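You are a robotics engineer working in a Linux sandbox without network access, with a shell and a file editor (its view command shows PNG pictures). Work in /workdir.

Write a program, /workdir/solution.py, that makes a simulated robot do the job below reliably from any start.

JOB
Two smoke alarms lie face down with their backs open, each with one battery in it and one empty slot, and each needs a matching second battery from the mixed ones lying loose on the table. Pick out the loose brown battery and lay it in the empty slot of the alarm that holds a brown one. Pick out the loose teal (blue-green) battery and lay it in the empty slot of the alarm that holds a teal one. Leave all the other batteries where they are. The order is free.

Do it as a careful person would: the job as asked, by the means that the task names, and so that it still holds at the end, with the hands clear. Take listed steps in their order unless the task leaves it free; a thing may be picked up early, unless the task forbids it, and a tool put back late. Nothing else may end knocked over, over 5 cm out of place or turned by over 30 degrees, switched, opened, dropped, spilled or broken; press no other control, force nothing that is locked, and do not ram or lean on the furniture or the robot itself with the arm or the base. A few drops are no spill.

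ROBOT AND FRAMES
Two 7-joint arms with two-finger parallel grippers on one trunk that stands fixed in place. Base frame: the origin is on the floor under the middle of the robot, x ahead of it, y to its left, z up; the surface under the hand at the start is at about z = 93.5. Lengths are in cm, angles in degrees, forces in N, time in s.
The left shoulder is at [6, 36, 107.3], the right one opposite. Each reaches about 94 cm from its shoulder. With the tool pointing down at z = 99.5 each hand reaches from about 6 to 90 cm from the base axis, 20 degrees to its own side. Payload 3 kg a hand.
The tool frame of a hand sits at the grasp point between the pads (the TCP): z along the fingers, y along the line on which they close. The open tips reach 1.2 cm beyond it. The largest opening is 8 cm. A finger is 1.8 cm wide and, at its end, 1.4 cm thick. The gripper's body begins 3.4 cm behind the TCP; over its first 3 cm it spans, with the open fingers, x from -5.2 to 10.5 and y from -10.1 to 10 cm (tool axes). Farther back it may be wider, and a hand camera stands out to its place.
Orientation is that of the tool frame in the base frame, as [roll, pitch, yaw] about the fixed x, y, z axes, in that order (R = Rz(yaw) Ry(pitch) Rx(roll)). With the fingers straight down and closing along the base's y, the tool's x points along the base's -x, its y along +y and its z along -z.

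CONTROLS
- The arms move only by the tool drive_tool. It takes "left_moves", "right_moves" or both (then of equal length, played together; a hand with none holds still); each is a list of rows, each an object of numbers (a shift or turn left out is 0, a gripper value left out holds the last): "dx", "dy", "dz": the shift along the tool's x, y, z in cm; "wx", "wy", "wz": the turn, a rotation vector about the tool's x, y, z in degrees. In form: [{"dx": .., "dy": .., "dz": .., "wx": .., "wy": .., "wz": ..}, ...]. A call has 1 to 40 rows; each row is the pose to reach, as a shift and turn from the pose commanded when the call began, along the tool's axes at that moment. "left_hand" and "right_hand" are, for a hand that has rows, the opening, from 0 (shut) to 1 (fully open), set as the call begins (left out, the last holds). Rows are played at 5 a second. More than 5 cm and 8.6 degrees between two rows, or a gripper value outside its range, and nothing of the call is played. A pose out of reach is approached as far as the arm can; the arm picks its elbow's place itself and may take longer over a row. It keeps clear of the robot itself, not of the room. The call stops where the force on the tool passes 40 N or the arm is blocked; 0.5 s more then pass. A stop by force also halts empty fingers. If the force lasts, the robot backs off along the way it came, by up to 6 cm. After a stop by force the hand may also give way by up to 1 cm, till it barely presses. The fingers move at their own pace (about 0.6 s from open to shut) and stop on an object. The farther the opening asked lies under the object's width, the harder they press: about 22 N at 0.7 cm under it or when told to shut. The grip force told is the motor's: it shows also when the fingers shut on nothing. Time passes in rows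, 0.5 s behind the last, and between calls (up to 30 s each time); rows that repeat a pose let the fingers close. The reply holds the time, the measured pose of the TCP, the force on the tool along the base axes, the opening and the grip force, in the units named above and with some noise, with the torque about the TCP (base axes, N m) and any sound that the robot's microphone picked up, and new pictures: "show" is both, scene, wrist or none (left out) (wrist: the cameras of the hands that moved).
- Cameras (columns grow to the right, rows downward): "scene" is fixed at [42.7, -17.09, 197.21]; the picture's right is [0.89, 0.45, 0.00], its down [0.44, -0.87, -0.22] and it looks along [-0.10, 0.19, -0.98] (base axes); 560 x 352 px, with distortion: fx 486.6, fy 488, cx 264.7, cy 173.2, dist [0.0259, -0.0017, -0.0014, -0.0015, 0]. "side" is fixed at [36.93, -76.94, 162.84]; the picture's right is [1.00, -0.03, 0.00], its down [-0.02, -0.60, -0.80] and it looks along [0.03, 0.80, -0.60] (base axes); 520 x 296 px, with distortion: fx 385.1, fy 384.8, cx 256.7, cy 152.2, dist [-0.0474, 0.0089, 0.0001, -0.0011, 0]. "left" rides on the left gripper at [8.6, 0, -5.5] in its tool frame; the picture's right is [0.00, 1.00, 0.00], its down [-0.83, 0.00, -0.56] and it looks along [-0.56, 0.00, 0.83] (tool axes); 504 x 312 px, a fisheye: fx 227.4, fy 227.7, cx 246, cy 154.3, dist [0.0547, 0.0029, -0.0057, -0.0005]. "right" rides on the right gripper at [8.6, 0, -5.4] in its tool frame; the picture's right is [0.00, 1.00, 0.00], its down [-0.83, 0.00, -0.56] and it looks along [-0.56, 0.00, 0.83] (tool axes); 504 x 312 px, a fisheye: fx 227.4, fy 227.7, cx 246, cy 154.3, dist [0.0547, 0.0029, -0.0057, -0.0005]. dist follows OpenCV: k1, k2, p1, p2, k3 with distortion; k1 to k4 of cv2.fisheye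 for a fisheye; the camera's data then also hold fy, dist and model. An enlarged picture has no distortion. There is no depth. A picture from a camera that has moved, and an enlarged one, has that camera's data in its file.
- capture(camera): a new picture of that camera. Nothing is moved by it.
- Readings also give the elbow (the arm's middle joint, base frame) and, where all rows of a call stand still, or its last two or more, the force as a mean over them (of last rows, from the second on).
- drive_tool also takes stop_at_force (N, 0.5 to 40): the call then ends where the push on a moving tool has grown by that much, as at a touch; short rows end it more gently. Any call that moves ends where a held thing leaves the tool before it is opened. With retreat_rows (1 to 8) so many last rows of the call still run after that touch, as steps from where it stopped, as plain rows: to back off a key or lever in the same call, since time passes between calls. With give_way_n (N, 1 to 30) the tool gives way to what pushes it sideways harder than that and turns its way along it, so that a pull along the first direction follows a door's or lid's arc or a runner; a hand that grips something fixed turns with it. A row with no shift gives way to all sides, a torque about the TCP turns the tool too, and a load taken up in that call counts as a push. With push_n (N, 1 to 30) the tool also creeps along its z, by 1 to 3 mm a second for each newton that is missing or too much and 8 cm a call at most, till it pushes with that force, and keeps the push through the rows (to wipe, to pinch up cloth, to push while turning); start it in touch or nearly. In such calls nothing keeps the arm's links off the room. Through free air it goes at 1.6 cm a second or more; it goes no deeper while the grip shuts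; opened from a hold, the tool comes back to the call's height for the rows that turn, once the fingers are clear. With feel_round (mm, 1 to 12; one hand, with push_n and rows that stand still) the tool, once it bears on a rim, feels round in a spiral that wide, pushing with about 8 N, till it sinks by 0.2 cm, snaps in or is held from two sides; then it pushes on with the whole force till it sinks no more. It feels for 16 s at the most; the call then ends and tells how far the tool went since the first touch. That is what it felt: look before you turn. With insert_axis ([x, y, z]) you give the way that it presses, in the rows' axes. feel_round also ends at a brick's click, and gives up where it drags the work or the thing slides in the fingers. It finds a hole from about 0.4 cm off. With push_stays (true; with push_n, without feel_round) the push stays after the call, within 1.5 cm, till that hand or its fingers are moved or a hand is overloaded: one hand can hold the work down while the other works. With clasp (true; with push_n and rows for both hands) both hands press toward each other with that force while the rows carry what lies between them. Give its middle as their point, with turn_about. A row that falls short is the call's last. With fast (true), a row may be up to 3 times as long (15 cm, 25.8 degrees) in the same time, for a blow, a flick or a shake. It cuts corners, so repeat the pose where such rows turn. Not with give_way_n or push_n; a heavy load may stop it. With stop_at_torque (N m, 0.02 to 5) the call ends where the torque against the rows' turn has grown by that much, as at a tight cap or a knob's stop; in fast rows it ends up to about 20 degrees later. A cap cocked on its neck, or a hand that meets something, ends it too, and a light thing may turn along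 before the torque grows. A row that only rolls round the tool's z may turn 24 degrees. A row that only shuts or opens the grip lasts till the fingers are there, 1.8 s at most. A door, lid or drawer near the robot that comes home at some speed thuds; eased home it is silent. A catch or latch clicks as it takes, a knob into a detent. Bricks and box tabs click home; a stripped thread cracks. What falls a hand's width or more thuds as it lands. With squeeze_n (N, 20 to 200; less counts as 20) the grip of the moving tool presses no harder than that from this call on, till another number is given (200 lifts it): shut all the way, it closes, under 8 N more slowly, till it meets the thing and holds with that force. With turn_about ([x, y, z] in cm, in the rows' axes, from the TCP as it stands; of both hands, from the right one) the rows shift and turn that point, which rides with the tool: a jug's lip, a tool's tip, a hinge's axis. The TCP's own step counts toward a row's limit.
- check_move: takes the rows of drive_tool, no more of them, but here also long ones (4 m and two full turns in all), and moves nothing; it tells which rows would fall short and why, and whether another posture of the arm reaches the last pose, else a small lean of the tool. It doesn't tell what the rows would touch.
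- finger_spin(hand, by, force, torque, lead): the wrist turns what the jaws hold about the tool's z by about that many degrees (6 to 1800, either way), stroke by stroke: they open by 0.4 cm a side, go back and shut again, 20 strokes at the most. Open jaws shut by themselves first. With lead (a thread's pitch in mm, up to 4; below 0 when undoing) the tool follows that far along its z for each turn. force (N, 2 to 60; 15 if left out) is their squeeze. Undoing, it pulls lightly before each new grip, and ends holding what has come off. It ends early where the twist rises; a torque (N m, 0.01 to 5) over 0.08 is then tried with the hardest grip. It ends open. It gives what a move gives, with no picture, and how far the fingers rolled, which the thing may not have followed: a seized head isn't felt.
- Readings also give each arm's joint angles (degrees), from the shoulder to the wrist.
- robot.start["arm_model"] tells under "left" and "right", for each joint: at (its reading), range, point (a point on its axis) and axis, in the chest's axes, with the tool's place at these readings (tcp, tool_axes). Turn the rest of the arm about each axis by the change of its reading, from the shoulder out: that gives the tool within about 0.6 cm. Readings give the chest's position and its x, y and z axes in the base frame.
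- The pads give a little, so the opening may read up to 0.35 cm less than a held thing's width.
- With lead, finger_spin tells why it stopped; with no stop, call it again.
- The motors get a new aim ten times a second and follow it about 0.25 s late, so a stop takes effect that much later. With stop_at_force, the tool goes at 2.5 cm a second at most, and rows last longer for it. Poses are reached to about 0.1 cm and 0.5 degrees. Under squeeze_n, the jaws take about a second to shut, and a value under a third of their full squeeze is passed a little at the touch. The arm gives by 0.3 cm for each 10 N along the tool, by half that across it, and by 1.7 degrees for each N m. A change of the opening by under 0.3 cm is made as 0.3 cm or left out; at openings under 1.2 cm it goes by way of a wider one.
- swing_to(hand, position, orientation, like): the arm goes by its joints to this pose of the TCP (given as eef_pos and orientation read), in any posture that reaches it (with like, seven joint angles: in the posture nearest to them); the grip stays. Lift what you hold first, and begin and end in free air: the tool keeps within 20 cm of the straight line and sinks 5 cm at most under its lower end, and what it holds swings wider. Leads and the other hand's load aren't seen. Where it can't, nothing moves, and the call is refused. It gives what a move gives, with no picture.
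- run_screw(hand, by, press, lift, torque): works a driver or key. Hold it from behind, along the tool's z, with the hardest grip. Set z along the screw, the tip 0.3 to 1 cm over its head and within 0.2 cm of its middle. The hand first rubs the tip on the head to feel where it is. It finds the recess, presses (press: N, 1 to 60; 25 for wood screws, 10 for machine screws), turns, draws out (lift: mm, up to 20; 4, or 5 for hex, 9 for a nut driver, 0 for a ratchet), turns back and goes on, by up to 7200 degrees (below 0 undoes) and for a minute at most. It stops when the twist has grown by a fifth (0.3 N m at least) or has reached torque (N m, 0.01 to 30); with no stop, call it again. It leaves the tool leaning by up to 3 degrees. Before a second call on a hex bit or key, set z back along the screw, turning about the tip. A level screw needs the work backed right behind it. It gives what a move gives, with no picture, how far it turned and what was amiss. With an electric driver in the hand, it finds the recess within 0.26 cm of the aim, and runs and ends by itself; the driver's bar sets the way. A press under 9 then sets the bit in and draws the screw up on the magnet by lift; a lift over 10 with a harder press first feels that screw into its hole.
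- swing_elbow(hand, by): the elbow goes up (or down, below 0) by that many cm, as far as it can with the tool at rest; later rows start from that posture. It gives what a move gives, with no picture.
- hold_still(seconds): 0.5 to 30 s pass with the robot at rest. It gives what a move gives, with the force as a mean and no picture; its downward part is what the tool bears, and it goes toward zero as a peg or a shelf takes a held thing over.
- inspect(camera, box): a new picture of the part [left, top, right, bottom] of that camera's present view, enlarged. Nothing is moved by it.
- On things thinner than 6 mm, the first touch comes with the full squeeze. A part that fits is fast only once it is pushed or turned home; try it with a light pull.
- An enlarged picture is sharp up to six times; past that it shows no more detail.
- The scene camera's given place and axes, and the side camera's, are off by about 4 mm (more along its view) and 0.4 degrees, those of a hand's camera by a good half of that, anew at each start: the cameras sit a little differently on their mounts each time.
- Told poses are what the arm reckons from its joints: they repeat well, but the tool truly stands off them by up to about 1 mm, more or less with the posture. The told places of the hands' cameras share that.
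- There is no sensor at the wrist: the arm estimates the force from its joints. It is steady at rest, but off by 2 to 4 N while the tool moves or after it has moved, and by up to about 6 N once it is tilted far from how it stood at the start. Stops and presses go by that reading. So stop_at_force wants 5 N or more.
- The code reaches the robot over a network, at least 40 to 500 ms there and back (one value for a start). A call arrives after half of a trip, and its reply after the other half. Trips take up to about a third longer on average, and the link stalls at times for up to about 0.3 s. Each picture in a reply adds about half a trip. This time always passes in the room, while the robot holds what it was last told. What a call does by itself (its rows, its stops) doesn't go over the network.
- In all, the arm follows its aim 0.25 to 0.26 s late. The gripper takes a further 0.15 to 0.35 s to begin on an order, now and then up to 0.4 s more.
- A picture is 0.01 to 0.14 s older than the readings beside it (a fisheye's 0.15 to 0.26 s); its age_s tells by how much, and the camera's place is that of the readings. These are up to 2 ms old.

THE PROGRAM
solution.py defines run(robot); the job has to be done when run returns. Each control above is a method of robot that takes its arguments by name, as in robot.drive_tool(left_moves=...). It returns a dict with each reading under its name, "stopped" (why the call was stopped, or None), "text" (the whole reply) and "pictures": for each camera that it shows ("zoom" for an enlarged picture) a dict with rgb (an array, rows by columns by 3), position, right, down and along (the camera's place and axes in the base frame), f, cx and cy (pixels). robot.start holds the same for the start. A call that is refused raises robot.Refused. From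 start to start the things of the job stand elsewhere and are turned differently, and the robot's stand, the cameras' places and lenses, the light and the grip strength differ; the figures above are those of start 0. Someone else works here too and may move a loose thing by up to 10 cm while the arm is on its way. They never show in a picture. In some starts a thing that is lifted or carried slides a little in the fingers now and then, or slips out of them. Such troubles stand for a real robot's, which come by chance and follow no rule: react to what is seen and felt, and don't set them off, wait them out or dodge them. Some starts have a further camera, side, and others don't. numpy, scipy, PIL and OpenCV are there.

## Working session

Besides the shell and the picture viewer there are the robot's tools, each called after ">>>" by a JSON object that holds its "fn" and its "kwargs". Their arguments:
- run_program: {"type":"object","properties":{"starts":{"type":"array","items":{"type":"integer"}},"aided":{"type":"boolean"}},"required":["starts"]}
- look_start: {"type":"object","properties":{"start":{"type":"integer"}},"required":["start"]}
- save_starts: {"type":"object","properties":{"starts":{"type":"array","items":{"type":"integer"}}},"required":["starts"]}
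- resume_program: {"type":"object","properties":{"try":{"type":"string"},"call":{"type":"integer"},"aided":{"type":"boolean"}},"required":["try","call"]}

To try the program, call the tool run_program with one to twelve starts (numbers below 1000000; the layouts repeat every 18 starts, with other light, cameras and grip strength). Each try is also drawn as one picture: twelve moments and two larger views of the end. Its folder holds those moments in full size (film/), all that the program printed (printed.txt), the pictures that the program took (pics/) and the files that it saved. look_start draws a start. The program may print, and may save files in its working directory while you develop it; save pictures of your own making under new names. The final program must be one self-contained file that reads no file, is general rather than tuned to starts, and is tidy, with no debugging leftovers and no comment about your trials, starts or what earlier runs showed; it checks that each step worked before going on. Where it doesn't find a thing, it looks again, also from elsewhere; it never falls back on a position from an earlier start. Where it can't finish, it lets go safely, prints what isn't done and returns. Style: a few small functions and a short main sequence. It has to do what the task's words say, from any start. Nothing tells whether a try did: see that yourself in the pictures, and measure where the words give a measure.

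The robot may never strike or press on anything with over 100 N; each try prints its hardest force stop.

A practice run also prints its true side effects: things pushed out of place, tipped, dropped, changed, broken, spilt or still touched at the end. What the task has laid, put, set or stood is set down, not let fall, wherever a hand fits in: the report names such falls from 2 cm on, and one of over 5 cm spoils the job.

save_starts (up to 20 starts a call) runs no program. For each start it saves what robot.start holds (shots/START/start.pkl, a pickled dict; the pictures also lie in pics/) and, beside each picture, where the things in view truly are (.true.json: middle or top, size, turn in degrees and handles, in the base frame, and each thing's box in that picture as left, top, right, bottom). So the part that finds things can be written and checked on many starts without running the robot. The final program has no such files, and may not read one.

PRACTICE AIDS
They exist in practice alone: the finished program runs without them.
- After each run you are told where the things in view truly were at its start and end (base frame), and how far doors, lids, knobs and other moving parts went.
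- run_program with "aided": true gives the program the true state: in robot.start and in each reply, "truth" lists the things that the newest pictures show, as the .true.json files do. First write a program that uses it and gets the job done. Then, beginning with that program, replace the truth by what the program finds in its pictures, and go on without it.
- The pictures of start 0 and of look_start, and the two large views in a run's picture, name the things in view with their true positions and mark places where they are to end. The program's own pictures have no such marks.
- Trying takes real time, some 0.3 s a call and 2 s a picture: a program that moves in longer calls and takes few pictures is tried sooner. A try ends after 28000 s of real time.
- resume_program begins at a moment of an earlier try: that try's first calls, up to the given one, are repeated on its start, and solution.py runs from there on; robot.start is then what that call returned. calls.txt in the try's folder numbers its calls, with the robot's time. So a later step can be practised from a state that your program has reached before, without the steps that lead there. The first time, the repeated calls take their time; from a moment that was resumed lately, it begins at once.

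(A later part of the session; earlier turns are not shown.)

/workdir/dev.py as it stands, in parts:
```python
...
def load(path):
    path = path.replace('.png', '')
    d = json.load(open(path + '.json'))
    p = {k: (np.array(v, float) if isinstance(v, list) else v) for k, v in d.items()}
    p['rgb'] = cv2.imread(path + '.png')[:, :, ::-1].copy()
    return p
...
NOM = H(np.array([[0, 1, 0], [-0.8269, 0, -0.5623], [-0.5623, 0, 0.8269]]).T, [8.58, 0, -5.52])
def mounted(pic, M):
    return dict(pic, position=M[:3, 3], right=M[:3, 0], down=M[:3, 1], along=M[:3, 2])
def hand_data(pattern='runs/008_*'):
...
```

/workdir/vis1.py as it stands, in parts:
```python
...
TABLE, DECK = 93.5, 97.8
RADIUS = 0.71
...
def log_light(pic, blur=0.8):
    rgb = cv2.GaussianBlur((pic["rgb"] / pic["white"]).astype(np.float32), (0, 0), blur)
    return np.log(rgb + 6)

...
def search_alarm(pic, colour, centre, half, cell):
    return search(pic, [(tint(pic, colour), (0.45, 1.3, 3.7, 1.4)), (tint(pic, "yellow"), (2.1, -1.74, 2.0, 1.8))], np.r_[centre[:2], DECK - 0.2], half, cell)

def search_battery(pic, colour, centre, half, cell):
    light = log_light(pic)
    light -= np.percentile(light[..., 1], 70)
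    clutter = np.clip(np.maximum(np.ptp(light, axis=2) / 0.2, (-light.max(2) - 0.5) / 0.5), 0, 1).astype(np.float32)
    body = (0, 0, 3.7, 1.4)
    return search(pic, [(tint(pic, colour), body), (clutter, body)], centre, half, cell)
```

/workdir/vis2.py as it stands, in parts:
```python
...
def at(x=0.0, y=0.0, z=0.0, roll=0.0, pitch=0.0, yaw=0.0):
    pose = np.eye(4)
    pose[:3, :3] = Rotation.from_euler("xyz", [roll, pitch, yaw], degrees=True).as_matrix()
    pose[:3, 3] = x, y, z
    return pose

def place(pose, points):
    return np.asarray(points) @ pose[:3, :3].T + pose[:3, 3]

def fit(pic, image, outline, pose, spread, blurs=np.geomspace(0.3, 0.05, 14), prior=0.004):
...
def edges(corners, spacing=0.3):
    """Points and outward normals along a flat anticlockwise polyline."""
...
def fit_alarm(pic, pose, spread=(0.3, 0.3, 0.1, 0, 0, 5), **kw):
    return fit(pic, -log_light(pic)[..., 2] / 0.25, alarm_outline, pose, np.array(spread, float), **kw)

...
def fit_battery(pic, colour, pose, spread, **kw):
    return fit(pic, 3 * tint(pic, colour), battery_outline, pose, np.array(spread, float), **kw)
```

View /workdir/v/a.png

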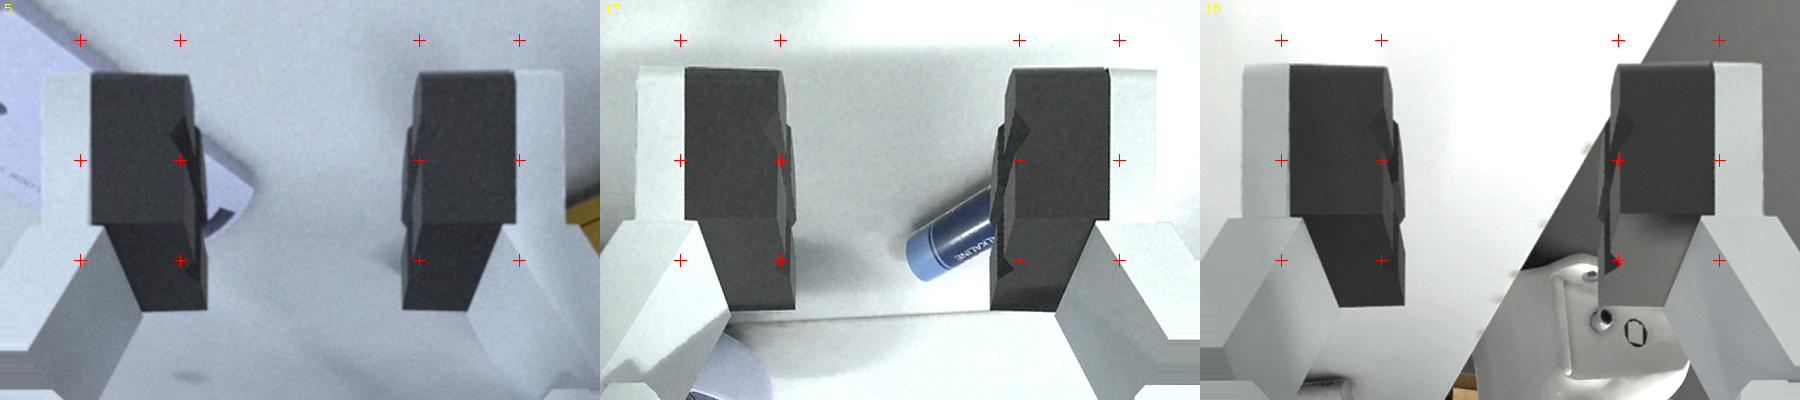

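```bash
cd /workdir; cat >> vis2.py <<'E'

PAD = [(-0.15, 0.92), (0.93, 0.92), (0.93, -0.6), (0.8, -0.62), (0.42, -1.48), (-0.2, -1.48)]
def pads_outline(gap):
    points, normals = map(np.array, edges([(w + gap / 2, z, 0) for w, z in PAD[::-1]], 0.12))
    points, normals = points[:, [2, 0, 1]] + [0.9, 0, 0], normals[:, [2, 0, 1]]
    return np.r_[points, points * [1, -1, 1]], np.r_[normals, normals * [1, -1, 1]]
def calibrate(pic, gap):
    pose, score = fit(mounted_(pic, NOM_), -log_light(pic)[..., 1] / 0.25, lambda eye: pads_outline(gap), np.eye(4), np.array([0.3, 0.3, 0.3, 0, 0, 0]), blurs=np.geomspace(0.3, 0.03, 16))
    return np.linalg.inv(pose) @ NOM_, score
from dev import NOM as NOM_, mounted as mounted_
E
cat > t7.py <<'E'
from dev import *; from vis2 import *
np.set_printoptions(suppress=True, linewidth=200, precision=2, floatmode='fixed', sign=' ')
D = hand_data(); MOUNT = pickle.load(open('mount.pkl', 'rb')); CAL = {}
for e in D:
    k = e['start'], e['side']
    if e['tag'] == 'fingers':
        M, sc = calibrate(e['pic'], e['gap'])
        # error of a point 12 cm ahead of the camera, in tool axes
        err = place(M, [0, 0, 12]) - place(MOUNT[k], [0, 0, 12])
        print(k, M[:3, 3] - NOM[:3, 3], '%.2f' % sc, 'err', err)
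        if sc > CAL.get(k, (0, 0))[1]: CAL[k] = M, sc
pickle.dump(CAL, open('cal.pkl', 'wb'))
def hp(P): return np.array([np.degrees(np.arctan2(P[1, 0], P[0, 0])), -np.degrees(np.arcsin(P[2, 0]))])
rng = np.random.default_rng(1)
for kind in ('alarm', 'loose', 'pre', 'held', 'laid', 'seated'):
    print(kind)
    for e in D:
        if e['tag'].split()[0] != kind or (e['start'] == 8 and kind != 'alarm' and 'six' in e['tag']): continue
        num = e['tag'].split()[1]; colour = {'four': 'brown', 'six': 'teal'}[num]
        pic = mounted(e['pic'], e['tool'] @ CAL[e['start'], e['side']][0])
        b = e['T'][f'alarm {num} outer battery']
        if kind == 'alarm':
            t = e['T'][f"number {num} smoke alarm"]; true = at(*np.round(t['centre'][:2]), DECK)
            F = search_alarm(pic, colour, true[:3, 3], 6, 0.15)
            pose, sc = fit_alarm(pic, at(*F[0][1][:2], DECK, yaw=F[0][2]))
            print('  ', e['start'], colour, 'search %.2f' % F[0][0], F[0][1] - true[:3, 3], F[0][2], 'fit %.2f' % sc, pose[:3, 3] - true[:3, 3], hp(pose)[0].round(1))
            continue
        if kind in ('loose', 'pre'):
            F = search_battery(pic, colour, np.r_[b['centre'][:2], 94.5], 6, 0.15)
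            if not F: print('  ', e['start'], 'none'); continue
            h = F[0][2] + 180 * (abs((F[0][2] - b['yaw'] + 180) % 360 - 180) > 90)
            g = at(*F[0][1][:2], TABLE + RADIUS, yaw=h) @ at(0.65); sp = (0.4, 0.2, 0.1, 0, 0, 5)
        elif kind == 'held':
            g = at(*(np.array(b['centre']) + rng.normal(0, .2, 3) * [1, 0, 1]), yaw=b['yaw'], pitch=20 + rng.normal(0, 3)); sp = (0.4, 0.05, 0.25, 0, 6, 1); F = [[0]]
        else:
            t = e['T'][f"number {num} smoke alarm"]
            g = at(*t['centre'][:2], DECK, yaw=t['yaw'] + 90) @ at(0.1, 2.9, -0.45); sp = (0.2, 0.15, 0.4, 0, 12, 3); F = [[0]]
        pose, sc = fit_battery(pic, colour, g, sp)
        d = pose[:3, 3] - b['centre']; a = np.radians(b['yaw'])
        print('  ', e['start'], colour, 'search %.2f' % F[0][0], 'fit %.2f' % sc, np.array([d[0]*np.cos(a)+d[1]*np.sin(a), -d[0]*np.sin(a)+d[1]*np.cos(a), d[2]]), 'dyaw %.1f pitch %.1f' % ((hp(pose)[0] - b['yaw'] + 180) % 360 - 180, hp(pose)[1]), b['tilt'])
E
time python3 t7.py
```

```text
(5, 'right') [ 0.04  0.08  0.19] 0.99 err [ 0.00 -0.04  0.04]
(5, 'right') [ 0.12  0.09  0.18] 0.75 err [ 0.08 -0.03  0.03]
(8, 'right') [-0.13  0.01  0.26] 0.99 err [ 0.01 -0.01  0.07]
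(8, 'left') [-0.10  0.00 -0.32] 0.94 err [-0.05  0.05  0.15]
(12, 'right') [-0.04 -0.16 -0.00] 0.99 err [-0.04  0.02  0.03]
(12, 'left') [-0.14  0.12  0.41] 0.97 err [ 0.05 -0.06  0.05]
(14, 'right') [-0.25  0.26  0.34] 0.81 err [ 0.13  0.03 -0.01]
(14, 'left') [-0.26  0.04  0.31] 0.95 err [-0.02 -0.07  0.18]
(15, 'right') [-0.09 -0.00  0.06] 0.96 err [-0.00 -0.03 -0.02]
(15, 'left') [-0.07  0.22  0.10] 0.51 err [-0.07 -0.08  0.06]
(17, 'right') [-0.16  0.01  0.13] 0.74 err [ 0.01 -0.01  0.14]
(17, 'left') [-0.09 -0.16 -0.39] 0.92 err [-0.15  0.04  0.23]
alarm
   5 brown search 0.57 [ 0.15  0.15 -0.20] 0 fit 0.86 [-0.01  0.04 -0.04] 0.5
   5 teal search 0.74 [ 0.00  0.00 -0.20] 0 fit 0.90 [-0.03 -0.00 -0.01] -0.1
   8 brown search 0.66 [ 0.00  0.00 -0.20] 0 fit 0.92 [-0.03 -0.02 -0.04] 0.0
   8 teal search 0.74 [ 0.00  0.15 -0.20] 0 fit 0.87 [ 0.02  0.09 -0.10] -0.2
   12 brown search 0.74 [ 0.00  0.15 -0.20] 0 fit 0.92 [ 0.02  0.04 -0.02] -0.1
   12 teal search 0.69 [-0.15  0.00 -0.20] 0 fit 0.73 [-0.00 -0.11 -0.07] 1.0
   14 brown search 0.77 [-0.15  0.15 -0.20] 0 fit 0.93 [-0.13  0.07  0.02] -0.2
   14 teal search 0.73 [-0.15  0.00 -0.20] 0 fit 0.88 [-0.07 -0.01 -0.07] -0.3
   15 brown search 0.72 [ 0.00  0.00 -0.20] 0 fit 0.93 [ 0.01 -0.04 -0.02] -0.4
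   15 teal search 0.67 [ 0.00  0.00 -0.20] 0 fit 0.85 [ 0.06 -0.05 -0.02] -0.0
   17 brown search 0.71 [-0.15  0.15 -0.20] 0 fit 0.92 [-0.09  0.04 -0.06] -0.3
   17 teal search 0.69 [ 0.00  0.00 -0.20] 0 fit 0.74 [-0.16 -0.09 -0.24] 0.3
loose
   5 brown search 0.76 fit 0.84 [-0.03  0.07 -0.02] dyaw 0.2 pitch 0.0 0
   5 teal search 0.72 fit 0.85 [ 0.05 -0.02  0.01] dyaw 0.0 pitch -0.0 0
   8 brown search 0.76 fit 0.84 [ 0.04  0.00 -0.07] dyaw 0.1 pitch -0.0 0
   12 brown search 0.75 fit 0.91 [ 0.06 -0.02 -0.02] dyaw 0.4 pitch 0.0 0
   12 teal search 0.75 fit 0.89 [-0.06 -0.06  0.05] dyaw -0.3 pitch -0.0 0
   14 brown search 0.72 fit 0.92 [-0.08 -0.06  0.02] dyaw 0.4 pitch 0.0 0
   14 teal search 0.72 fit 0.91 [ 0.06 -0.11  0.01] dyaw -0.1 pitch -0.0 0
   15 brown search 0.75 fit 0.89 [ 0.06 -0.03 -0.02] dyaw -0.2 pitch 0.0 0
   15 teal search 0.72 fit 0.87 [ 0.09 -0.12  0.03] dyaw 0.3 pitch 0.0 0
   17 brown search 0.72 fit 0.92 [ 0.01 -0.04 -0.02] dyaw -0.2 pitch -0.0 0
   17 teal search 0.55 fit 0.76 [-0.03  0.05 -0.01] dyaw -0.3 pitch -0.0 0
pre
   5 brown search 0.59 fit 0.55 [-0.05  0.03 -0.04] dyaw -0.1 pitch -0.0 0
   5 teal search 0.59 fit 0.67 [ 0.06  0.02 -0.02] dyaw 0.3 pitch -0.0 0
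   8 brown search 0.55 fit 0.66 [ 0.08  0.02 -0.02] dyaw 0.4 pitch -0.0 0
   12 brown search 0.69 fit 0.72 [ 0.00  0.02  0.03] dyaw 0.2 pitch -0.0 0
   12 teal search 0.56 fit 0.71 [ 0.03 -0.01  0.04] dyaw -0.1 pitch 0.0 0
   14 brown search 0.70 fit 0.76 [-0.05 -0.08 -0.01] dyaw 0.3 pitch -0.0 0
   14 teal search 0.54 fit 0.73 [ 0.05 -0.06 -0.06] dyaw 0.0 pitch 0.0 0
   15 brown search 0.63 fit 0.78 [ 0.12 -0.00  0.03] dyaw -0.3 pitch -0.0 0
   15 teal search 0.62 fit 0.78 [ 0.05 -0.10  0.08] dyaw 0.2 pitch -0.0 0
   17 brown search 0.57 fit 0.82 [ 0.02 -0.04 -0.02] dyaw 0.0 pitch -0.0 0
   17 teal search 0.48 fit 0.53 [-0.09  0.03 -0.05] dyaw -0.9 pitch -0.0 0
held
   5 brown search 0.00 fit 0.54 [ 0.16  0.04 -0.21] dyaw -0.6 pitch 8.1 20
   5 teal search 0.00 fit 0.67 [-0.74  0.06 -0.27] dyaw 0.8 pitch 36.8 19
   8 brown search 0.00 fit 0.64 [-0.76  0.05 -0.32] dyaw 0.5 pitch 39.1 20
   12 brown search 0.00 fit 0.57 [-0.59  0.03 -0.35] dyaw 0.7 pitch 36.4 20
   12 teal search 0.00 fit 0.66 [-0.87  0.04 -0.13] dyaw 0.1 pitch 40.1 20
   14 brown search 0.00 fit 0.61 [-0.59  0.02 -0.31] dyaw 0.2 pitch 37.5 22
   14 teal search 0.00 fit 0.64 [-1.05 -0.05 -0.31] dyaw 0.4 pitch 43.3 20
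   15 brown search 0.00 fit 0.60 [-0.29  0.04 -0.13] dyaw 2.7 pitch 29.1 20
   15 teal search 0.00 fit 0.61 [-0.77  0.03 -0.08] dyaw 1.4 pitch 38.7 20
   17 brown search 0.00 fit 0.54 [-0.70  0.02 -0.27] dyaw 1.1 pitch 36.6 20
   17 teal search 0.00 fit 0.55 [ 0.09  0.01 -0.34] dyaw -0.2 pitch 4.0 20
laid
   5 brown search 0.00 fit 0.76 [-0.18  0.04 -0.46] dyaw -0.2 pitch 20.1 12
   5 teal search 0.00 fit 0.72 [ 0.37 -0.02 -0.58] dyaw -1.2 pitch 4.8 12
   8 brown search 0.00 fit 0.73 [ 0.43  0.02 -0.75] dyaw -1.7 pitch 4.5 12
   12 brown search 0.00 fit 0.75 [ 0.37  0.01 -0.48] dyaw -1.6 pitch 5.4 13
   12 teal search 0.00 fit 0.75 [ 0.09 -0.08 -0.19] dyaw -0.5 pitch 9.2 12
   14 brown search 0.00 fit 0.78 [ 0.18  0.08 -0.43] dyaw -0.7 pitch 5.4 12
   14 teal search 0.00 fit 0.73 [ 0.21 -0.07 -0.51] dyaw -1.5 pitch 6.2 12
   15 brown search 0.00 fit 0.77 [ 0.35 -0.12 -0.47] dyaw -1.7 pitch 5.9 12
   15 teal search 0.00 fit 0.66 [ 0.25 -0.11 -0.23] dyaw -0.2 pitch 9.0 12
   17 brown search 0.00 fit 0.73 [ 0.16  0.02 -0.38] dyaw -1.0 pitch 8.6 12
   17 teal search 0.00 fit 0.73 [-0.17 -0.04 -0.30] dyaw 0.3 pitch 14.0 12
seated
   5 brown search 0.00 fit 0.68 [-0.48  0.05 -0.94] dyaw 0.9 pitch 13.0 5
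   5 teal search 0.00 fit 0.64 [ 0.37 -0.05 -0.39] dyaw -2.5 pitch -18.2 0
   8 brown search 0.00 fit 0.66 [ 0.31 -0.03 -0.49] dyaw -0.9 pitch -14.0 1
   12 brown search 0.00 fit 0.74 [ 0.38  0.05 -0.46] dyaw -1.1 pitch -11.2 8
   12 teal search 0.00 fit 0.63 [ 0.24 -0.09 -0.15] dyaw -1.7 pitch -20.1 1
   14 brown search 0.00 fit 0.74 [ 0.21  0.10 -0.47] dyaw -0.6 pitch -12.6 0
   14 teal search 0.00 fit 0.64 [ 0.30 -0.04 -0.51] dyaw -1.7 pitch -12.8 7
   15 brown search 0.00 fit 0.77 [ 0.41 -0.05 -0.54] dyaw -1.3 pitch -11.1 0
   15 teal search 0.00 fit 0.63 [ 0.44 -0.02 -0.49] dyaw -1.5 pitch -15.9 0
   17 brown search 0.00 fit 0.62 [ 0.21  0.05 -0.49] dyaw -0.6 pitch -10.8 3
   17 teal search 0.00 fit 0.62 [-0.38 -0.04 -0.63] dyaw 0.1 pitch 5.3 0
real	0m11.887s
user	0m11.725s
sys	0m0.320s
```

```bash
cd /workdir && ls -la && cat base.py exp2.py
```

```text
total 128
drwxr-xr-x  7 agent agent 4096 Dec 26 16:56 .
drwxr-xr-x 22 root  root  4096 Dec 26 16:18 ..
-rw-r--r--  1 agent agent 3217 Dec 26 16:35 base.py
-rw-r--r--  1 agent agent   19 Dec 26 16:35 base2.py
-rw-r--r--  1 agent agent 2241 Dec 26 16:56 cal.pkl
-rw-r--r--  1 agent agent 2036 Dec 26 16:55 dev.py
-rw-r--r--  1 agent agent 3536 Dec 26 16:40 exp.py
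-rw-r--r--  1 agent agent 5266 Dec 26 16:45 exp2.py
-rw-r--r--  1 agent agent  655 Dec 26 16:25 mm.py
-rw-r--r--  1 agent agent  530 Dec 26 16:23 mont.py
-rw-r--r--  1 agent agent 2009 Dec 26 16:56 mount.pkl
drwxr-xr-x  2 agent agent 4096 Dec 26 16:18 pics
-rw-r--r--  1 agent agent  175 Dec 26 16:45 rep.py
drwxr-xr-x 19 agent agent 4096 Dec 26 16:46 runs
drwxr-xr-x 20 agent agent 4096 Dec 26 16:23 shots
-rw-r--r--  1 agent agent 8483 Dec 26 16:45 solution.py
drwxr-xr-x  3 agent agent 4096 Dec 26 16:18 start0
-rw-r--r--  1 agent agent  777 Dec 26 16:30 t1.py
-rw-r--r--  1 agent agent  739 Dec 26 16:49 t2.py
-rw-r--r--  1 agent agent  382 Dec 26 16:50 t3.py
-rw-r--r--  1 agent agent 1620 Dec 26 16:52 t4.py
-rw-r--r--  1 agent agent 1950 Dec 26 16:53 t5.py
-rw-r--r--  1 agent agent 2035 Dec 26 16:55 t6.py
-rw-r--r--  1 agent agent 2741 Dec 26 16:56 t7.py
-rw-r--r--  1 agent agent  453 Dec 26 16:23 tr.py
drwxr-xr-x  2 agent agent 4096 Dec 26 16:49 v
-rw-r--r--  1 agent agent 1151 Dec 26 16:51 vis0.py
-rw-r--r--  1 agent agent 2904 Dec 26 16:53 vis1.py
-rw-r--r--  1 agent agent 3830 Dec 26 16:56 vis2.py
import numpy as np, cv2, pickle
from scipy.spatial.transform import Rotation as Rot

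VERB = False
def down(yaw, lean=0.0, roll=0.0):
    """tool pointing down; yaw 0 = camera on the robot's side"""
    return Rot.from_euler('z', yaw, degrees=True).as_matrix() @ np.diag([-1., 1, -1]) @ Rot.from_euler('YX', [lean, roll], degrees=True).as_matrix()

class Arm:
    def __init__(s, robot, side):
        s.robot, s.side = robot, side
        s.read(robot.start)
    def read(s, r):
        s.r = r
        s.p = np.array(r[s.side + '_eef_pos'], float)
        s.R = Rot.from_euler('xyz', r[s.side + '_orientation'], degrees=True).as_matrix()
        s.gap = r[s.side + '_finger_gap']
        s.F = np.array(r[s.side + '_contact_force'])
        return r
    def rows(s, p, R, step=3.0, turn=7.0):
        d = s.R.T @ (np.array(p) - s.p)
        w = Rot.from_matrix(s.R.T @ R).as_rotvec(degrees=True)
        n = int(max(1, np.ceil(np.linalg.norm(d) / step), np.ceil(np.linalg.norm(w) / turn)))
        return [dict(zip(('dx', 'dy', 'dz', 'wx', 'wy', 'wz'), map(float, np.r_[d, w] * k / n))) for k in range(1, n + 1)]
    def move(s, p, R=None, hand=None, step=3.0, hold=0, **kw):
        rows = s.rows(p, s.R if R is None else R, step)
        rows += [rows[-1]] * hold
        a = {s.side + '_moves': rows}
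        if hand is not None: a[s.side + '_hand'] = hand
        r = s.read(s.robot.drive_tool(**a, **kw))
        if VERB: print(s.side, 'to', np.round(p, 2), 'at', s.p, r[s.side + '_orientation'], 'gap', s.gap, 'F', s.F, r['stopped'], 't', r['time_s'])
        return r
def thing(r, name):
    return [t for t in r['truth'] if t['name'] == name][0]
def project(pic, P):
    P = np.atleast_2d(P) - pic['position']
    x, y, z = P @ pic['right'], P @ pic['down'], P @ pic['along']
    k = pic.get('dist', np.zeros(5))
    if pic.get('model') == 'fisheye':
        r = np.maximum(np.hypot(x, y), 1e-9); t = np.arctan2(r, z)
        s = t * (1 + k[0]*t**2 + k[1]*t**4 + k[2]*t**6 + k[3]*t**8) / r
        x, y = x * s, y * s
    else:
        x, y = x / z, y / z; q = x*x + y*y
        s = 1 + k[0]*q + k[1]*q*q + k[4]*q**3
        x, y = x*s + 2*k[2]*x*y + k[3]*(q + 2*x*x), y*s + k[2]*(q + 2*y*y) + 2*k[3]*x*y
    return np.c_[pic['f'] * x + pic['cx'], pic.get('fy', pic['f']) * y + pic['cy']]
def zoom(arm, P, half=42):
    pic = arm.robot.capture(camera=arm.side)['pictures'][arm.side]
    u, v = project(pic, P)[0]
    u = np.clip(u, half, 504 - half); v = np.clip(v, half, 312 - half)
    return arm.robot.inspect(camera=arm.side, box=[int(u-half), int(v-half), int(u+half), int(v+half)])

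def exact(arm, p, R):
    for k in range(4):
        arm.move(p, R, hold=1)
        e = np.linalg.norm(arm.p - p)
        if e < 0.035: break
    return '%d:%.2f' % (k, e)
def turn_to(arm, p, yaw):
    """go to p, turning to yaw the way that joint 7 allows"""
    now = np.degrees(np.arctan2(-arm.R[1, 0], -arm.R[0, 0]))
    sgn = 1 if arm.side == 'left' else -1
    j = arm.r[arm.side + '_joint angles'][6]
    d = (yaw - now + 180) % 360 - 180
    d = min((d, d - 360, d + 360), key=lambda d: abs(j + sgn * d + 45))
    if abs(d) > 120:
        arm.move((arm.p + p) / 2, down(now + d / 2))
    arm.move(p, down(yaw))
DATA = []
def shot(arm, pts, tag, margin=8):
    cam = dict(arm.cam)
    cam['position'] = arm.p + arm.R @ arm.cam['position']
    for k in ('right', 'down', 'along'): cam[k] = arm.R @ arm.cam[k]
    uv = project(cam, np.array(pts))
    lo = np.clip(uv.min(0) - margin, 0, [504, 312]); hi = np.clip(uv.max(0) + margin, 0, [504, 312])
    r = arm.robot.inspect(camera=arm.side, box=[int(v) for v in (*lo, *hi)])
    DATA.append(dict(tag=tag, side=arm.side, pic=r['pictures']['zoom'], p=arm.p, R=arm.R, gap=arm.gap, truth=r['truth'], cam=cam))
    return {t['name']: t for t in r['truth']}
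def around(c, r): return [np.array(c) + [r * np.cos(a), r * np.sin(a), 0] for a in np.arange(12) * np.pi / 6]
def run(robot):
    arms = {s: Arm(robot, s) for s in ('left', 'right')}
    for s, A in arms.items():
        p = robot.start['pictures'][s]
        A.cam = {k: v for k, v in p.items() if k != 'rgb'}
        A.cam['position'] = A.R.T @ (p['position'] - A.p)
        for k in ('right', 'down', 'along'): A.cam[k] = A.R.T @ p[k]
    home = {'left': [40, 50, 122], 'right': [40, -50, 122]}
    for s in arms: arms[s].move(home[s], down(0))
    r = robot.capture(camera='scene'); DATA.append(dict(tag='scene', pic=r['pictures']['scene'], truth=r['truth']))
    for l in (0, 250):
        for t in (0, 150):
            r = robot.inspect(camera='scene', box=[l, t, l + 310, t + 202]); DATA.append(dict(tag='tile', pic=r['pictures']['zoom'], truth=r['truth']))
    for num in ('four', 'six'):
        names = [f'alarm {num} outer battery', f'alarm {num} outer battery slot spring', f'number {num} smoke alarm']
        st = robot.capture(camera='scene')
        b = thing(st, names[0]); c = np.array(b['centre']); yaw = b['yaw']
        slot = np.array(thing(st, f'alarm {num} outer battery slot')['top']); ac = slot + [-0.1, -2.9, 1.5]
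        A = arms['left' if c[1] + ac[1] > 0 else 'right']
        tilt, du = 20, 0.1
        az = np.degrees(np.arctan2(c[1] - (36 if A.side == 'left' else -36), c[0] - 6))
        mid = az + (-45 if A.side == 'left' else 45)
        flip = 180 if abs((yaw - mid + 180) % 360 - 180) > 140 else 0
        sg = -1 if flip else 1
        a = np.array([np.cos(np.radians(yaw)), np.sin(np.radians(yaw)), 0])
        for y in (-60, 120):
            y = y if A.side == 'right' else -y
            turn_to(A, np.r_[(ac - down(y) @ [3, 0, 0])[:2], 105], y); A.move(A.p, A.R, hold=1)
            shot(A, around(ac, 5), 'alarm0 ' + num)
        turn_to(A, np.r_[(c + 3 * sg * a)[:2], 103], yaw + flip)
        A.move(A.p, A.R, hand=0.3, hold=4)
        pads = [A.p + A.R @ [x, y, z] for x in (-.9, .9) for y in (-2.8, 2.8) for z in (-1, 1.5)]
        shot(A, pads, 'fingers')
        b = shot(A, around(c, 4.5), 'loose ' + num)[names[0]]
        if np.linalg.norm(np.array(b['centre']) - c) > 0.1: print('MOVED', c, b)
        c = np.array(b['centre']); yaw = b['yaw']
        a = np.array([np.cos(np.radians(yaw)), np.sin(np.radians(yaw)), 0])
        g = c - 0.9 * a
        A.move(np.r_[g[:2], 103], down(yaw + flip))
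        A.move(np.r_[g[:2], 97.3], down(yaw + flip), hold=1)
        shot(A, around(c, 3.2), 'pre ' + num)
        errs = []
        for k in range(4):
            A.move(np.r_[g[:2], 95.1], down(yaw + flip), hold=1); errs.append(np.round(A.p - np.r_[g[:2], 95.1], 2).tolist())
        print(errs)
        inhand = A.R.T @ (c - A.p)
        A.move(A.p, A.R, hand=0, hold=5)
        A.move(np.r_[g[:2], 101], down(yaw + flip), step=1.5)
        look = ac + [4 * sg, 1.5, 3.3]
        turn_to(A, look, flip); A.move(A.p, A.R, hold=1)
        shot(A, around(ac, 5), 'alarm ' + num)
        R = down(flip, sg * tilt)
        t = np.radians(tilt)
        z = 98.32 + 1.2 * np.cos(t) + 0.9 * np.sin(t)
        p = np.r_[(ac + [du, 2.9, 0] - R @ inhand)[:2], z]
        A.move(p + [0, 0, 1.5], R, hold=1)
        T = shot(A, [A.p + A.R @ (inhand + [x, y, 0]) for x in (-3, 3.4) for y in (-1.3, 1.3)], 'held ' + num)
        print(num, A.side, 'flip', flip, 'gap', A.gap, 'inhand', np.round(inhand, 2), np.round(A.R.T @ (T[names[0]]['centre'] - A.p), 2), T[names[0]]['tilt'])
        e = exact(A, p, R)
        A.move(A.p, A.R, hand=0.235, hold=3)
        A.move(A.p + [0, 0, 2], A.R)
        A.move(look + [0, 0, 1], down(flip), hand=0.5, hold=1)
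        shot(A, around(ac, 5), 'laid ' + num)
        def pose(roll, sink):
            R = Rot.from_euler('x', roll, degrees=True).as_matrix() @ down(flip)
            pivot = ac + [-1.0, -1.9 - 0.7, -sink]
            return pivot - R @ [0, -sg * 2.7, 1.2] + [0, 0.1, 0], R
        A.move(pose(16, -1.5)[0], pose(16, 0)[1])
        A.move(*pose(16, -0.1), hold=1)
        rows = [A.rows(*pose(16 - k, 0.02 * k))[-1] for k in range(1, 19)] + [A.rows(*pose(-2, 0.36 + 0.07 * k))[-1] for k in range(1, 6)]
        rows += [rows[-1]] * 2
        r = A.read(robot.drive_tool(**{A.side + '_moves': rows}, stop_at_force=30))
        print('pressed', A.F, A.p[2], r['text'][-200:] if r['stopped'] else '')
        A.move(A.p + [0, 0, 3], A.R, step=1)
        A.move(look + [0, 0, 1], down(flip), hand=0.5, hold=1)
        shot(A, around(ac, 5), 'seated ' + num)
        A.move(A.p + [0, 0, 8], A.R)
        turn_to(A, np.array(home[A.side]), 0)
    pickle.dump(DATA, open('data.pkl', 'wb'))
```

```bash
cd /workdir && cat vis0.py vis1.py vis2.py dev.py
```

```text
import cv2, numpy as np
from scipy.spatial.transform import Rotation

def project(pic, points):
    rel = np.asarray(points, float) - pic["position"]
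    x, y, z = rel @ pic["right"], rel @ pic["down"], np.maximum(rel @ pic["along"], 1e-3)
    x, y = x / z, y / z
    r2 = np.minimum(x * x + y * y, 1e6) + 1e-12
    k = pic.get("dist", np.zeros(5))
    if pic.get("model") == "fisheye":
        a = np.arctan(np.sqrt(r2))
        gain = a * np.polyval([k[3], k[2], k[1], k[0], 1], a * a) / np.sqrt(r2)
        x, y = x * gain, y * gain
    else:
        gain = np.polyval([k[4], k[1], k[0], 1], np.minimum(r2, 1))
        x, y = (x * gain + 2 * k[2] * x * y + k[3] * (r2 + 2 * x * x),
                y * gain + 2 * k[3] * x * y + k[2] * (r2 + 2 * y * y))
    return np.stack([pic["f"] * x + pic["cx"], pic.get("fy", pic["f"]) * y + pic["cy"]], -1)

def sample(pic, image, points):
    uv = np.atleast_2d(project(pic, points)).astype(np.float32)
    flat = uv.reshape(-1, uv.shape[-2], 2)
    out = cv2.remap(image, flat[..., 0], flat[..., 1], cv2.INTER_LINEAR, borderMode=cv2.BORDER_REPLICATE)
    return out.reshape(uv.shape[:-1] + image.shape[2:])
from vis0 import *
TABLE, DECK = 93.5, 97.8
RADIUS = 0.71
HUES = {"brown": 24, "teal": -169, "yellow": 79}

def heading_axes(heading):
    a = np.radians(heading); z = np.zeros_like(a)
    return np.stack([np.cos(a), np.sin(a), z], -1), np.stack([-np.sin(a), np.cos(a), z], -1)

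def white_of(pic):
    rgb = pic["rgb"].reshape(-1, 3).astype(float)
    bright = rgb[rgb.sum(1) >= np.percentile(rgb.sum(1), 60)]
    return np.median(bright / bright.mean(1, keepdims=True), 0)

def log_light(pic, blur=0.8):
    rgb = cv2.GaussianBlur((pic["rgb"] / pic["white"]).astype(np.float32), (0, 0), blur)
    return np.log(rgb + 6)

def tint(pic, colour, blur=1.2):
    light = log_light(pic, blur)
    chroma = (light[..., 0] - light[..., 1]) + 1j * (light[..., 1] - light[..., 2])
    off = np.angle(chroma * np.exp(-1j * np.radians(HUES[colour])), deg=True)
    return (np.clip(np.abs(chroma) / 0.35, 0, 1) * np.exp(-(off / 22) ** 2)).astype(np.float32)

def search(pic, parts, centre, half, cell):
    """Places and headings, best first, where each (image, rectangle) part stands out from its surroundings."""
    steps = np.arange(-half, half, cell)
    grid = np.stack(np.meshgrid(steps, steps, [0.0], indexing="ij"), -1)[:, :, 0] + centre
    uv = project(pic, grid)
    seen = ((uv > 0) & (uv < pic["rgb"].shape[1::-1])).all(-1)
    views = [sample(pic, image, grid) * seen for image, _ in parts]
    steps = np.arange(-round(5 / cell), round(5 / cell) + 1) * cell
    patch = np.stack(np.meshgrid(steps, steps, [0.0], indexing="ij"), -1)[:, :, 0]
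    headings = np.arange(0, 360, 10)
    scores = []
    for heading in headings:
        ahead, left = heading_axes(heading)
        contrasts = []
        for view, (_, (u, v, length, width)) in zip(views, parts):
            out = np.maximum(abs(patch @ ahead - u) - length / 2, abs(patch @ left - v) - width / 2)
            inside, ring = out < -0.1, (out > 0.25) & (out < 1.0)
            contrasts.append(cv2.filter2D(view, -1, inside / inside.sum() - ring / ring.sum()))
        scores.append(np.min(contrasts, 0))
    best, turn = np.max(scores, 0), np.argmax(scores, 0)
    peaks = (best == cv2.dilate(best, np.ones((round(6 / cell),) * 2))) & (best > 0.1)
    return sorted(((best[i, j], grid[i, j], headings[turn[i, j]]) for i, j in np.argwhere(peaks)), key=lambda f: -f[0])

def search_alarm(pic, colour, centre, half, cell):
    return search(pic, [(tint(pic, colour), (0.45, 1.3, 3.7, 1.4)), (tint(pic, "yellow"), (2.1, -1.74, 2.0, 1.8))], np.r_[centre[:2], DECK - 0.2], half, cell)

def search_battery(pic, colour, centre, half, cell):
    light = log_light(pic)
    light -= np.percentile(light[..., 1], 70)
    clutter = np.clip(np.maximum(np.ptp(light, axis=2) / 0.2, (-light.max(2) - 0.5) / 0.5), 0, 1).astype(np.float32)
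    body = (0, 0, 3.7, 1.4)
    return search(pic, [(tint(pic, colour), body), (clutter, body)], centre, half, cell)
from vis1 import *

def at(x=0.0, y=0.0, z=0.0, roll=0.0, pitch=0.0, yaw=0.0):
    pose = np.eye(4)
    pose[:3, :3] = Rotation.from_euler("xyz", [roll, pitch, yaw], degrees=True).as_matrix()
    pose[:3, 3] = x, y, z
    return pose

def place(pose, points):
    return np.asarray(points) @ pose[:3, :3].T + pose[:3, 3]

def fit(pic, image, outline, pose, spread, blurs=np.geomspace(0.3, 0.05, 14), prior=0.004):
    rng = np.random.default_rng(0)
    spread = np.maximum(spread, 1e-4)
    px_per_cm = pic["f"] / np.linalg.norm(pose[:3, 3] - pic["position"])
    mean, cov = np.zeros(6), np.eye(6)
    for blur in blurs:
        smooth = cv2.GaussianBlur(image, (0, 0), max(blur * px_per_cm / 2, 0.5))
        points, normals = outline(place(np.linalg.inv(pose @ at(*mean * spread)), pic["position"]))
        tries = rng.multivariate_normal(mean, cov, 500)
        turns = Rotation.from_euler("xyz", (tries * spread)[:, 3:], degrees=True).as_matrix()
        inner, outer = (sample(pic, smooth, place(pose, (points + side * blur * normals) @ turns.transpose(0, 2, 1) + (tries * spread)[:, None, :3])) for side in (-1, 1))
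        scores = np.tanh(inner - outer).mean(1)
        best = np.argsort(prior * (tries ** 2).sum(1) - scores)[:50]
        mean, cov = tries[best].mean(0), 2 * np.cov(tries[best].T) + 1e-5 * np.eye(6)
    return pose @ at(*mean * spread), scores[best].mean()

def edges(corners, spacing=0.3):
    """Points and outward normals along a flat anticlockwise polyline."""
    points, normals = [], []
    for a, b in zip(corners, corners[1:]):
        n = max(2, round(np.linalg.norm(np.subtract(b, a)) / spacing))
        points += list(np.linspace(a, b, n + 2)[1:-1])
        normals += [np.cross(np.subtract(b, a), [0, 0, 1]) / np.linalg.norm(np.subtract(b, a))] * n
    return points, normals

MARKS = [(0, 2.1, 5.4, 3.2), (2.1, -1.74, 2.0, 1.8), (-3.52, 0.39, 0.48, 0.4), (3.5, 0.37, 0.39, 0.48), (-1.82, -3.44, 0.5, 0.47), (1.8, -3.45, 0.4, 0.48)]
def alarm_outline(eye):
    square = np.array([[-1, -1, 0], [1, -1, 0], [1, 1, 0], [-1, 1, 0], [-1, -1, 0]]) / 2
    parts = [edges(square * [l, w, 0] + [u, v, 0]) for u, v, l, w in MARKS]
    return [np.concatenate(p) for p in zip(*parts)]

def fit_alarm(pic, pose, spread=(0.3, 0.3, 0.1, 0, 0, 5), **kw):
    return fit(pic, -log_light(pic)[..., 2] / 0.25, alarm_outline, pose, np.array(spread, float), **kw)

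BAND = 1.2
def battery_outline(eye):
    facing = np.arctan2(eye[2], eye[1])
    limb = np.arccos(RADIUS / np.hypot(eye[1], eye[2]))
    def radial(angles): return np.stack([0 * angles, np.cos(facing + angles), np.sin(facing + angles)], -1)
    axis = np.array([1.0, 0, 0])
    sides, arc = radial(np.repeat([-limb, limb], 14)), radial(np.linspace(-1, 1, 9))
    points = [RADIUS * sides + np.outer(np.tile(np.linspace(-2.3, BAND - 0.1, 14), 2), axis), RADIUS * arc + BAND * axis, 0.62 * arc - 2.5 * axis]
    return np.concatenate(points), np.concatenate([sides, np.tile(axis, (9, 1)), np.tile(-axis, (9, 1))])

def fit_battery(pic, colour, pose, spread, **kw):
    return fit(pic, 3 * tint(pic, colour), battery_outline, pose, np.array(spread, float), **kw)

PAD = [(-0.15, 0.92), (0.93, 0.92), (0.93, -0.6), (0.8, -0.62), (0.42, -1.48), (-0.2, -1.48)]
def pads_outline(gap):
    points, normals = map(np.array, edges([(w + gap / 2, z, 0) for w, z in PAD[::-1]], 0.12))
    points, normals = points[:, [2, 0, 1]] + [0.9, 0, 0], normals[:, [2, 0, 1]]
    return np.r_[points, points * [1, -1, 1]], np.r_[normals, normals * [1, -1, 1]]
def calibrate(pic, gap):
    pose, score = fit(mounted_(pic, NOM_), -log_light(pic)[..., 1] / 0.25, lambda eye: pads_outline(gap), np.eye(4), np.array([0.3, 0.3, 0.3, 0, 0, 0]), blurs=np.geomspace(0.3, 0.03, 16))
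    return np.linalg.inv(pose) @ NOM_, score
from dev import NOM as NOM_, mounted as mounted_
import json, cv2, numpy as np, glob, pickle
def load(path):
    path = path.replace('.png', '')
    d = json.load(open(path + '.json'))
    p = {k: (np.array(v, float) if isinstance(v, list) else v) for k, v in d.items()}
    p['rgb'] = cv2.imread(path + '.png')[:, :, ::-1].copy()
    return p
def save(path, rgb): cv2.imwrite(path, np.clip(rgb, 0, 255).astype(np.uint8)[:, :, ::-1] if rgb.ndim == 3 else np.clip(rgb, 0, 255).astype(np.uint8))
def data(pattern='runs/008_*'):
    out = []
    for d in sorted(glob.glob(pattern), key=lambda s: int(s.split('start')[1])):
        for e in pickle.load(open(d + '/data.pkl', 'rb')):
            e['start'] = int(d.split('start')[1]); e['T'] = {t['name']: t for t in e['truth']}; out.append(e)
    return out
def sheet(path, ims, cols, w, h=None, labels=None):
    h = h or w
    S = np.zeros((h * -(-len(ims) // cols), w * cols, 3), np.uint8)
    for i, im in enumerate(ims):
        im = np.clip(im, 0, 255).astype(np.uint8)
        if im.ndim == 2: im = np.dstack([im] * 3)
        s = min(w / im.shape[1], h / im.shape[0])
        im = cv2.resize(im, (int(im.shape[1] * s), int(im.shape[0] * s)), interpolation=cv2.INTER_AREA if s < 1 else cv2.INTER_CUBIC)
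        if labels: cv2.putText(im, labels[i], (3, 13), 0, 0.45, (255, 255, 0), 1)
        S[i // cols * h:][:im.shape[0], i % cols * w:i % cols * w + im.shape[1]] = im
    save(path, S)
def H(R, p):
    M = np.eye(4); M[:3, :3] = R; M[:3, 3] = p; return M
NOM = H(np.array([[0, 1, 0], [-0.8269, 0, -0.5623], [-0.5623, 0, 0.8269]]).T, [8.58, 0, -5.52])
def mounted(pic, M):
    return dict(pic, position=M[:3, 3], right=M[:3, 0], down=M[:3, 1], along=M[:3, 2])
def hand_data(pattern='runs/008_*'):
    from vis1 import white_of
    D = [e for e in data(pattern) if 'side' in e]; W = {}
    for e in D:
        k = e['start'], e['side']
        if k not in W: W[k] = white_of(load(glob.glob(f"{pattern}start{e['start']}")[0] + f"/pics/000_{e['side']}"))
        e['pic']['white'] = W[k]; e['tool'] = H(e['R'], e['p'])
    return D
```

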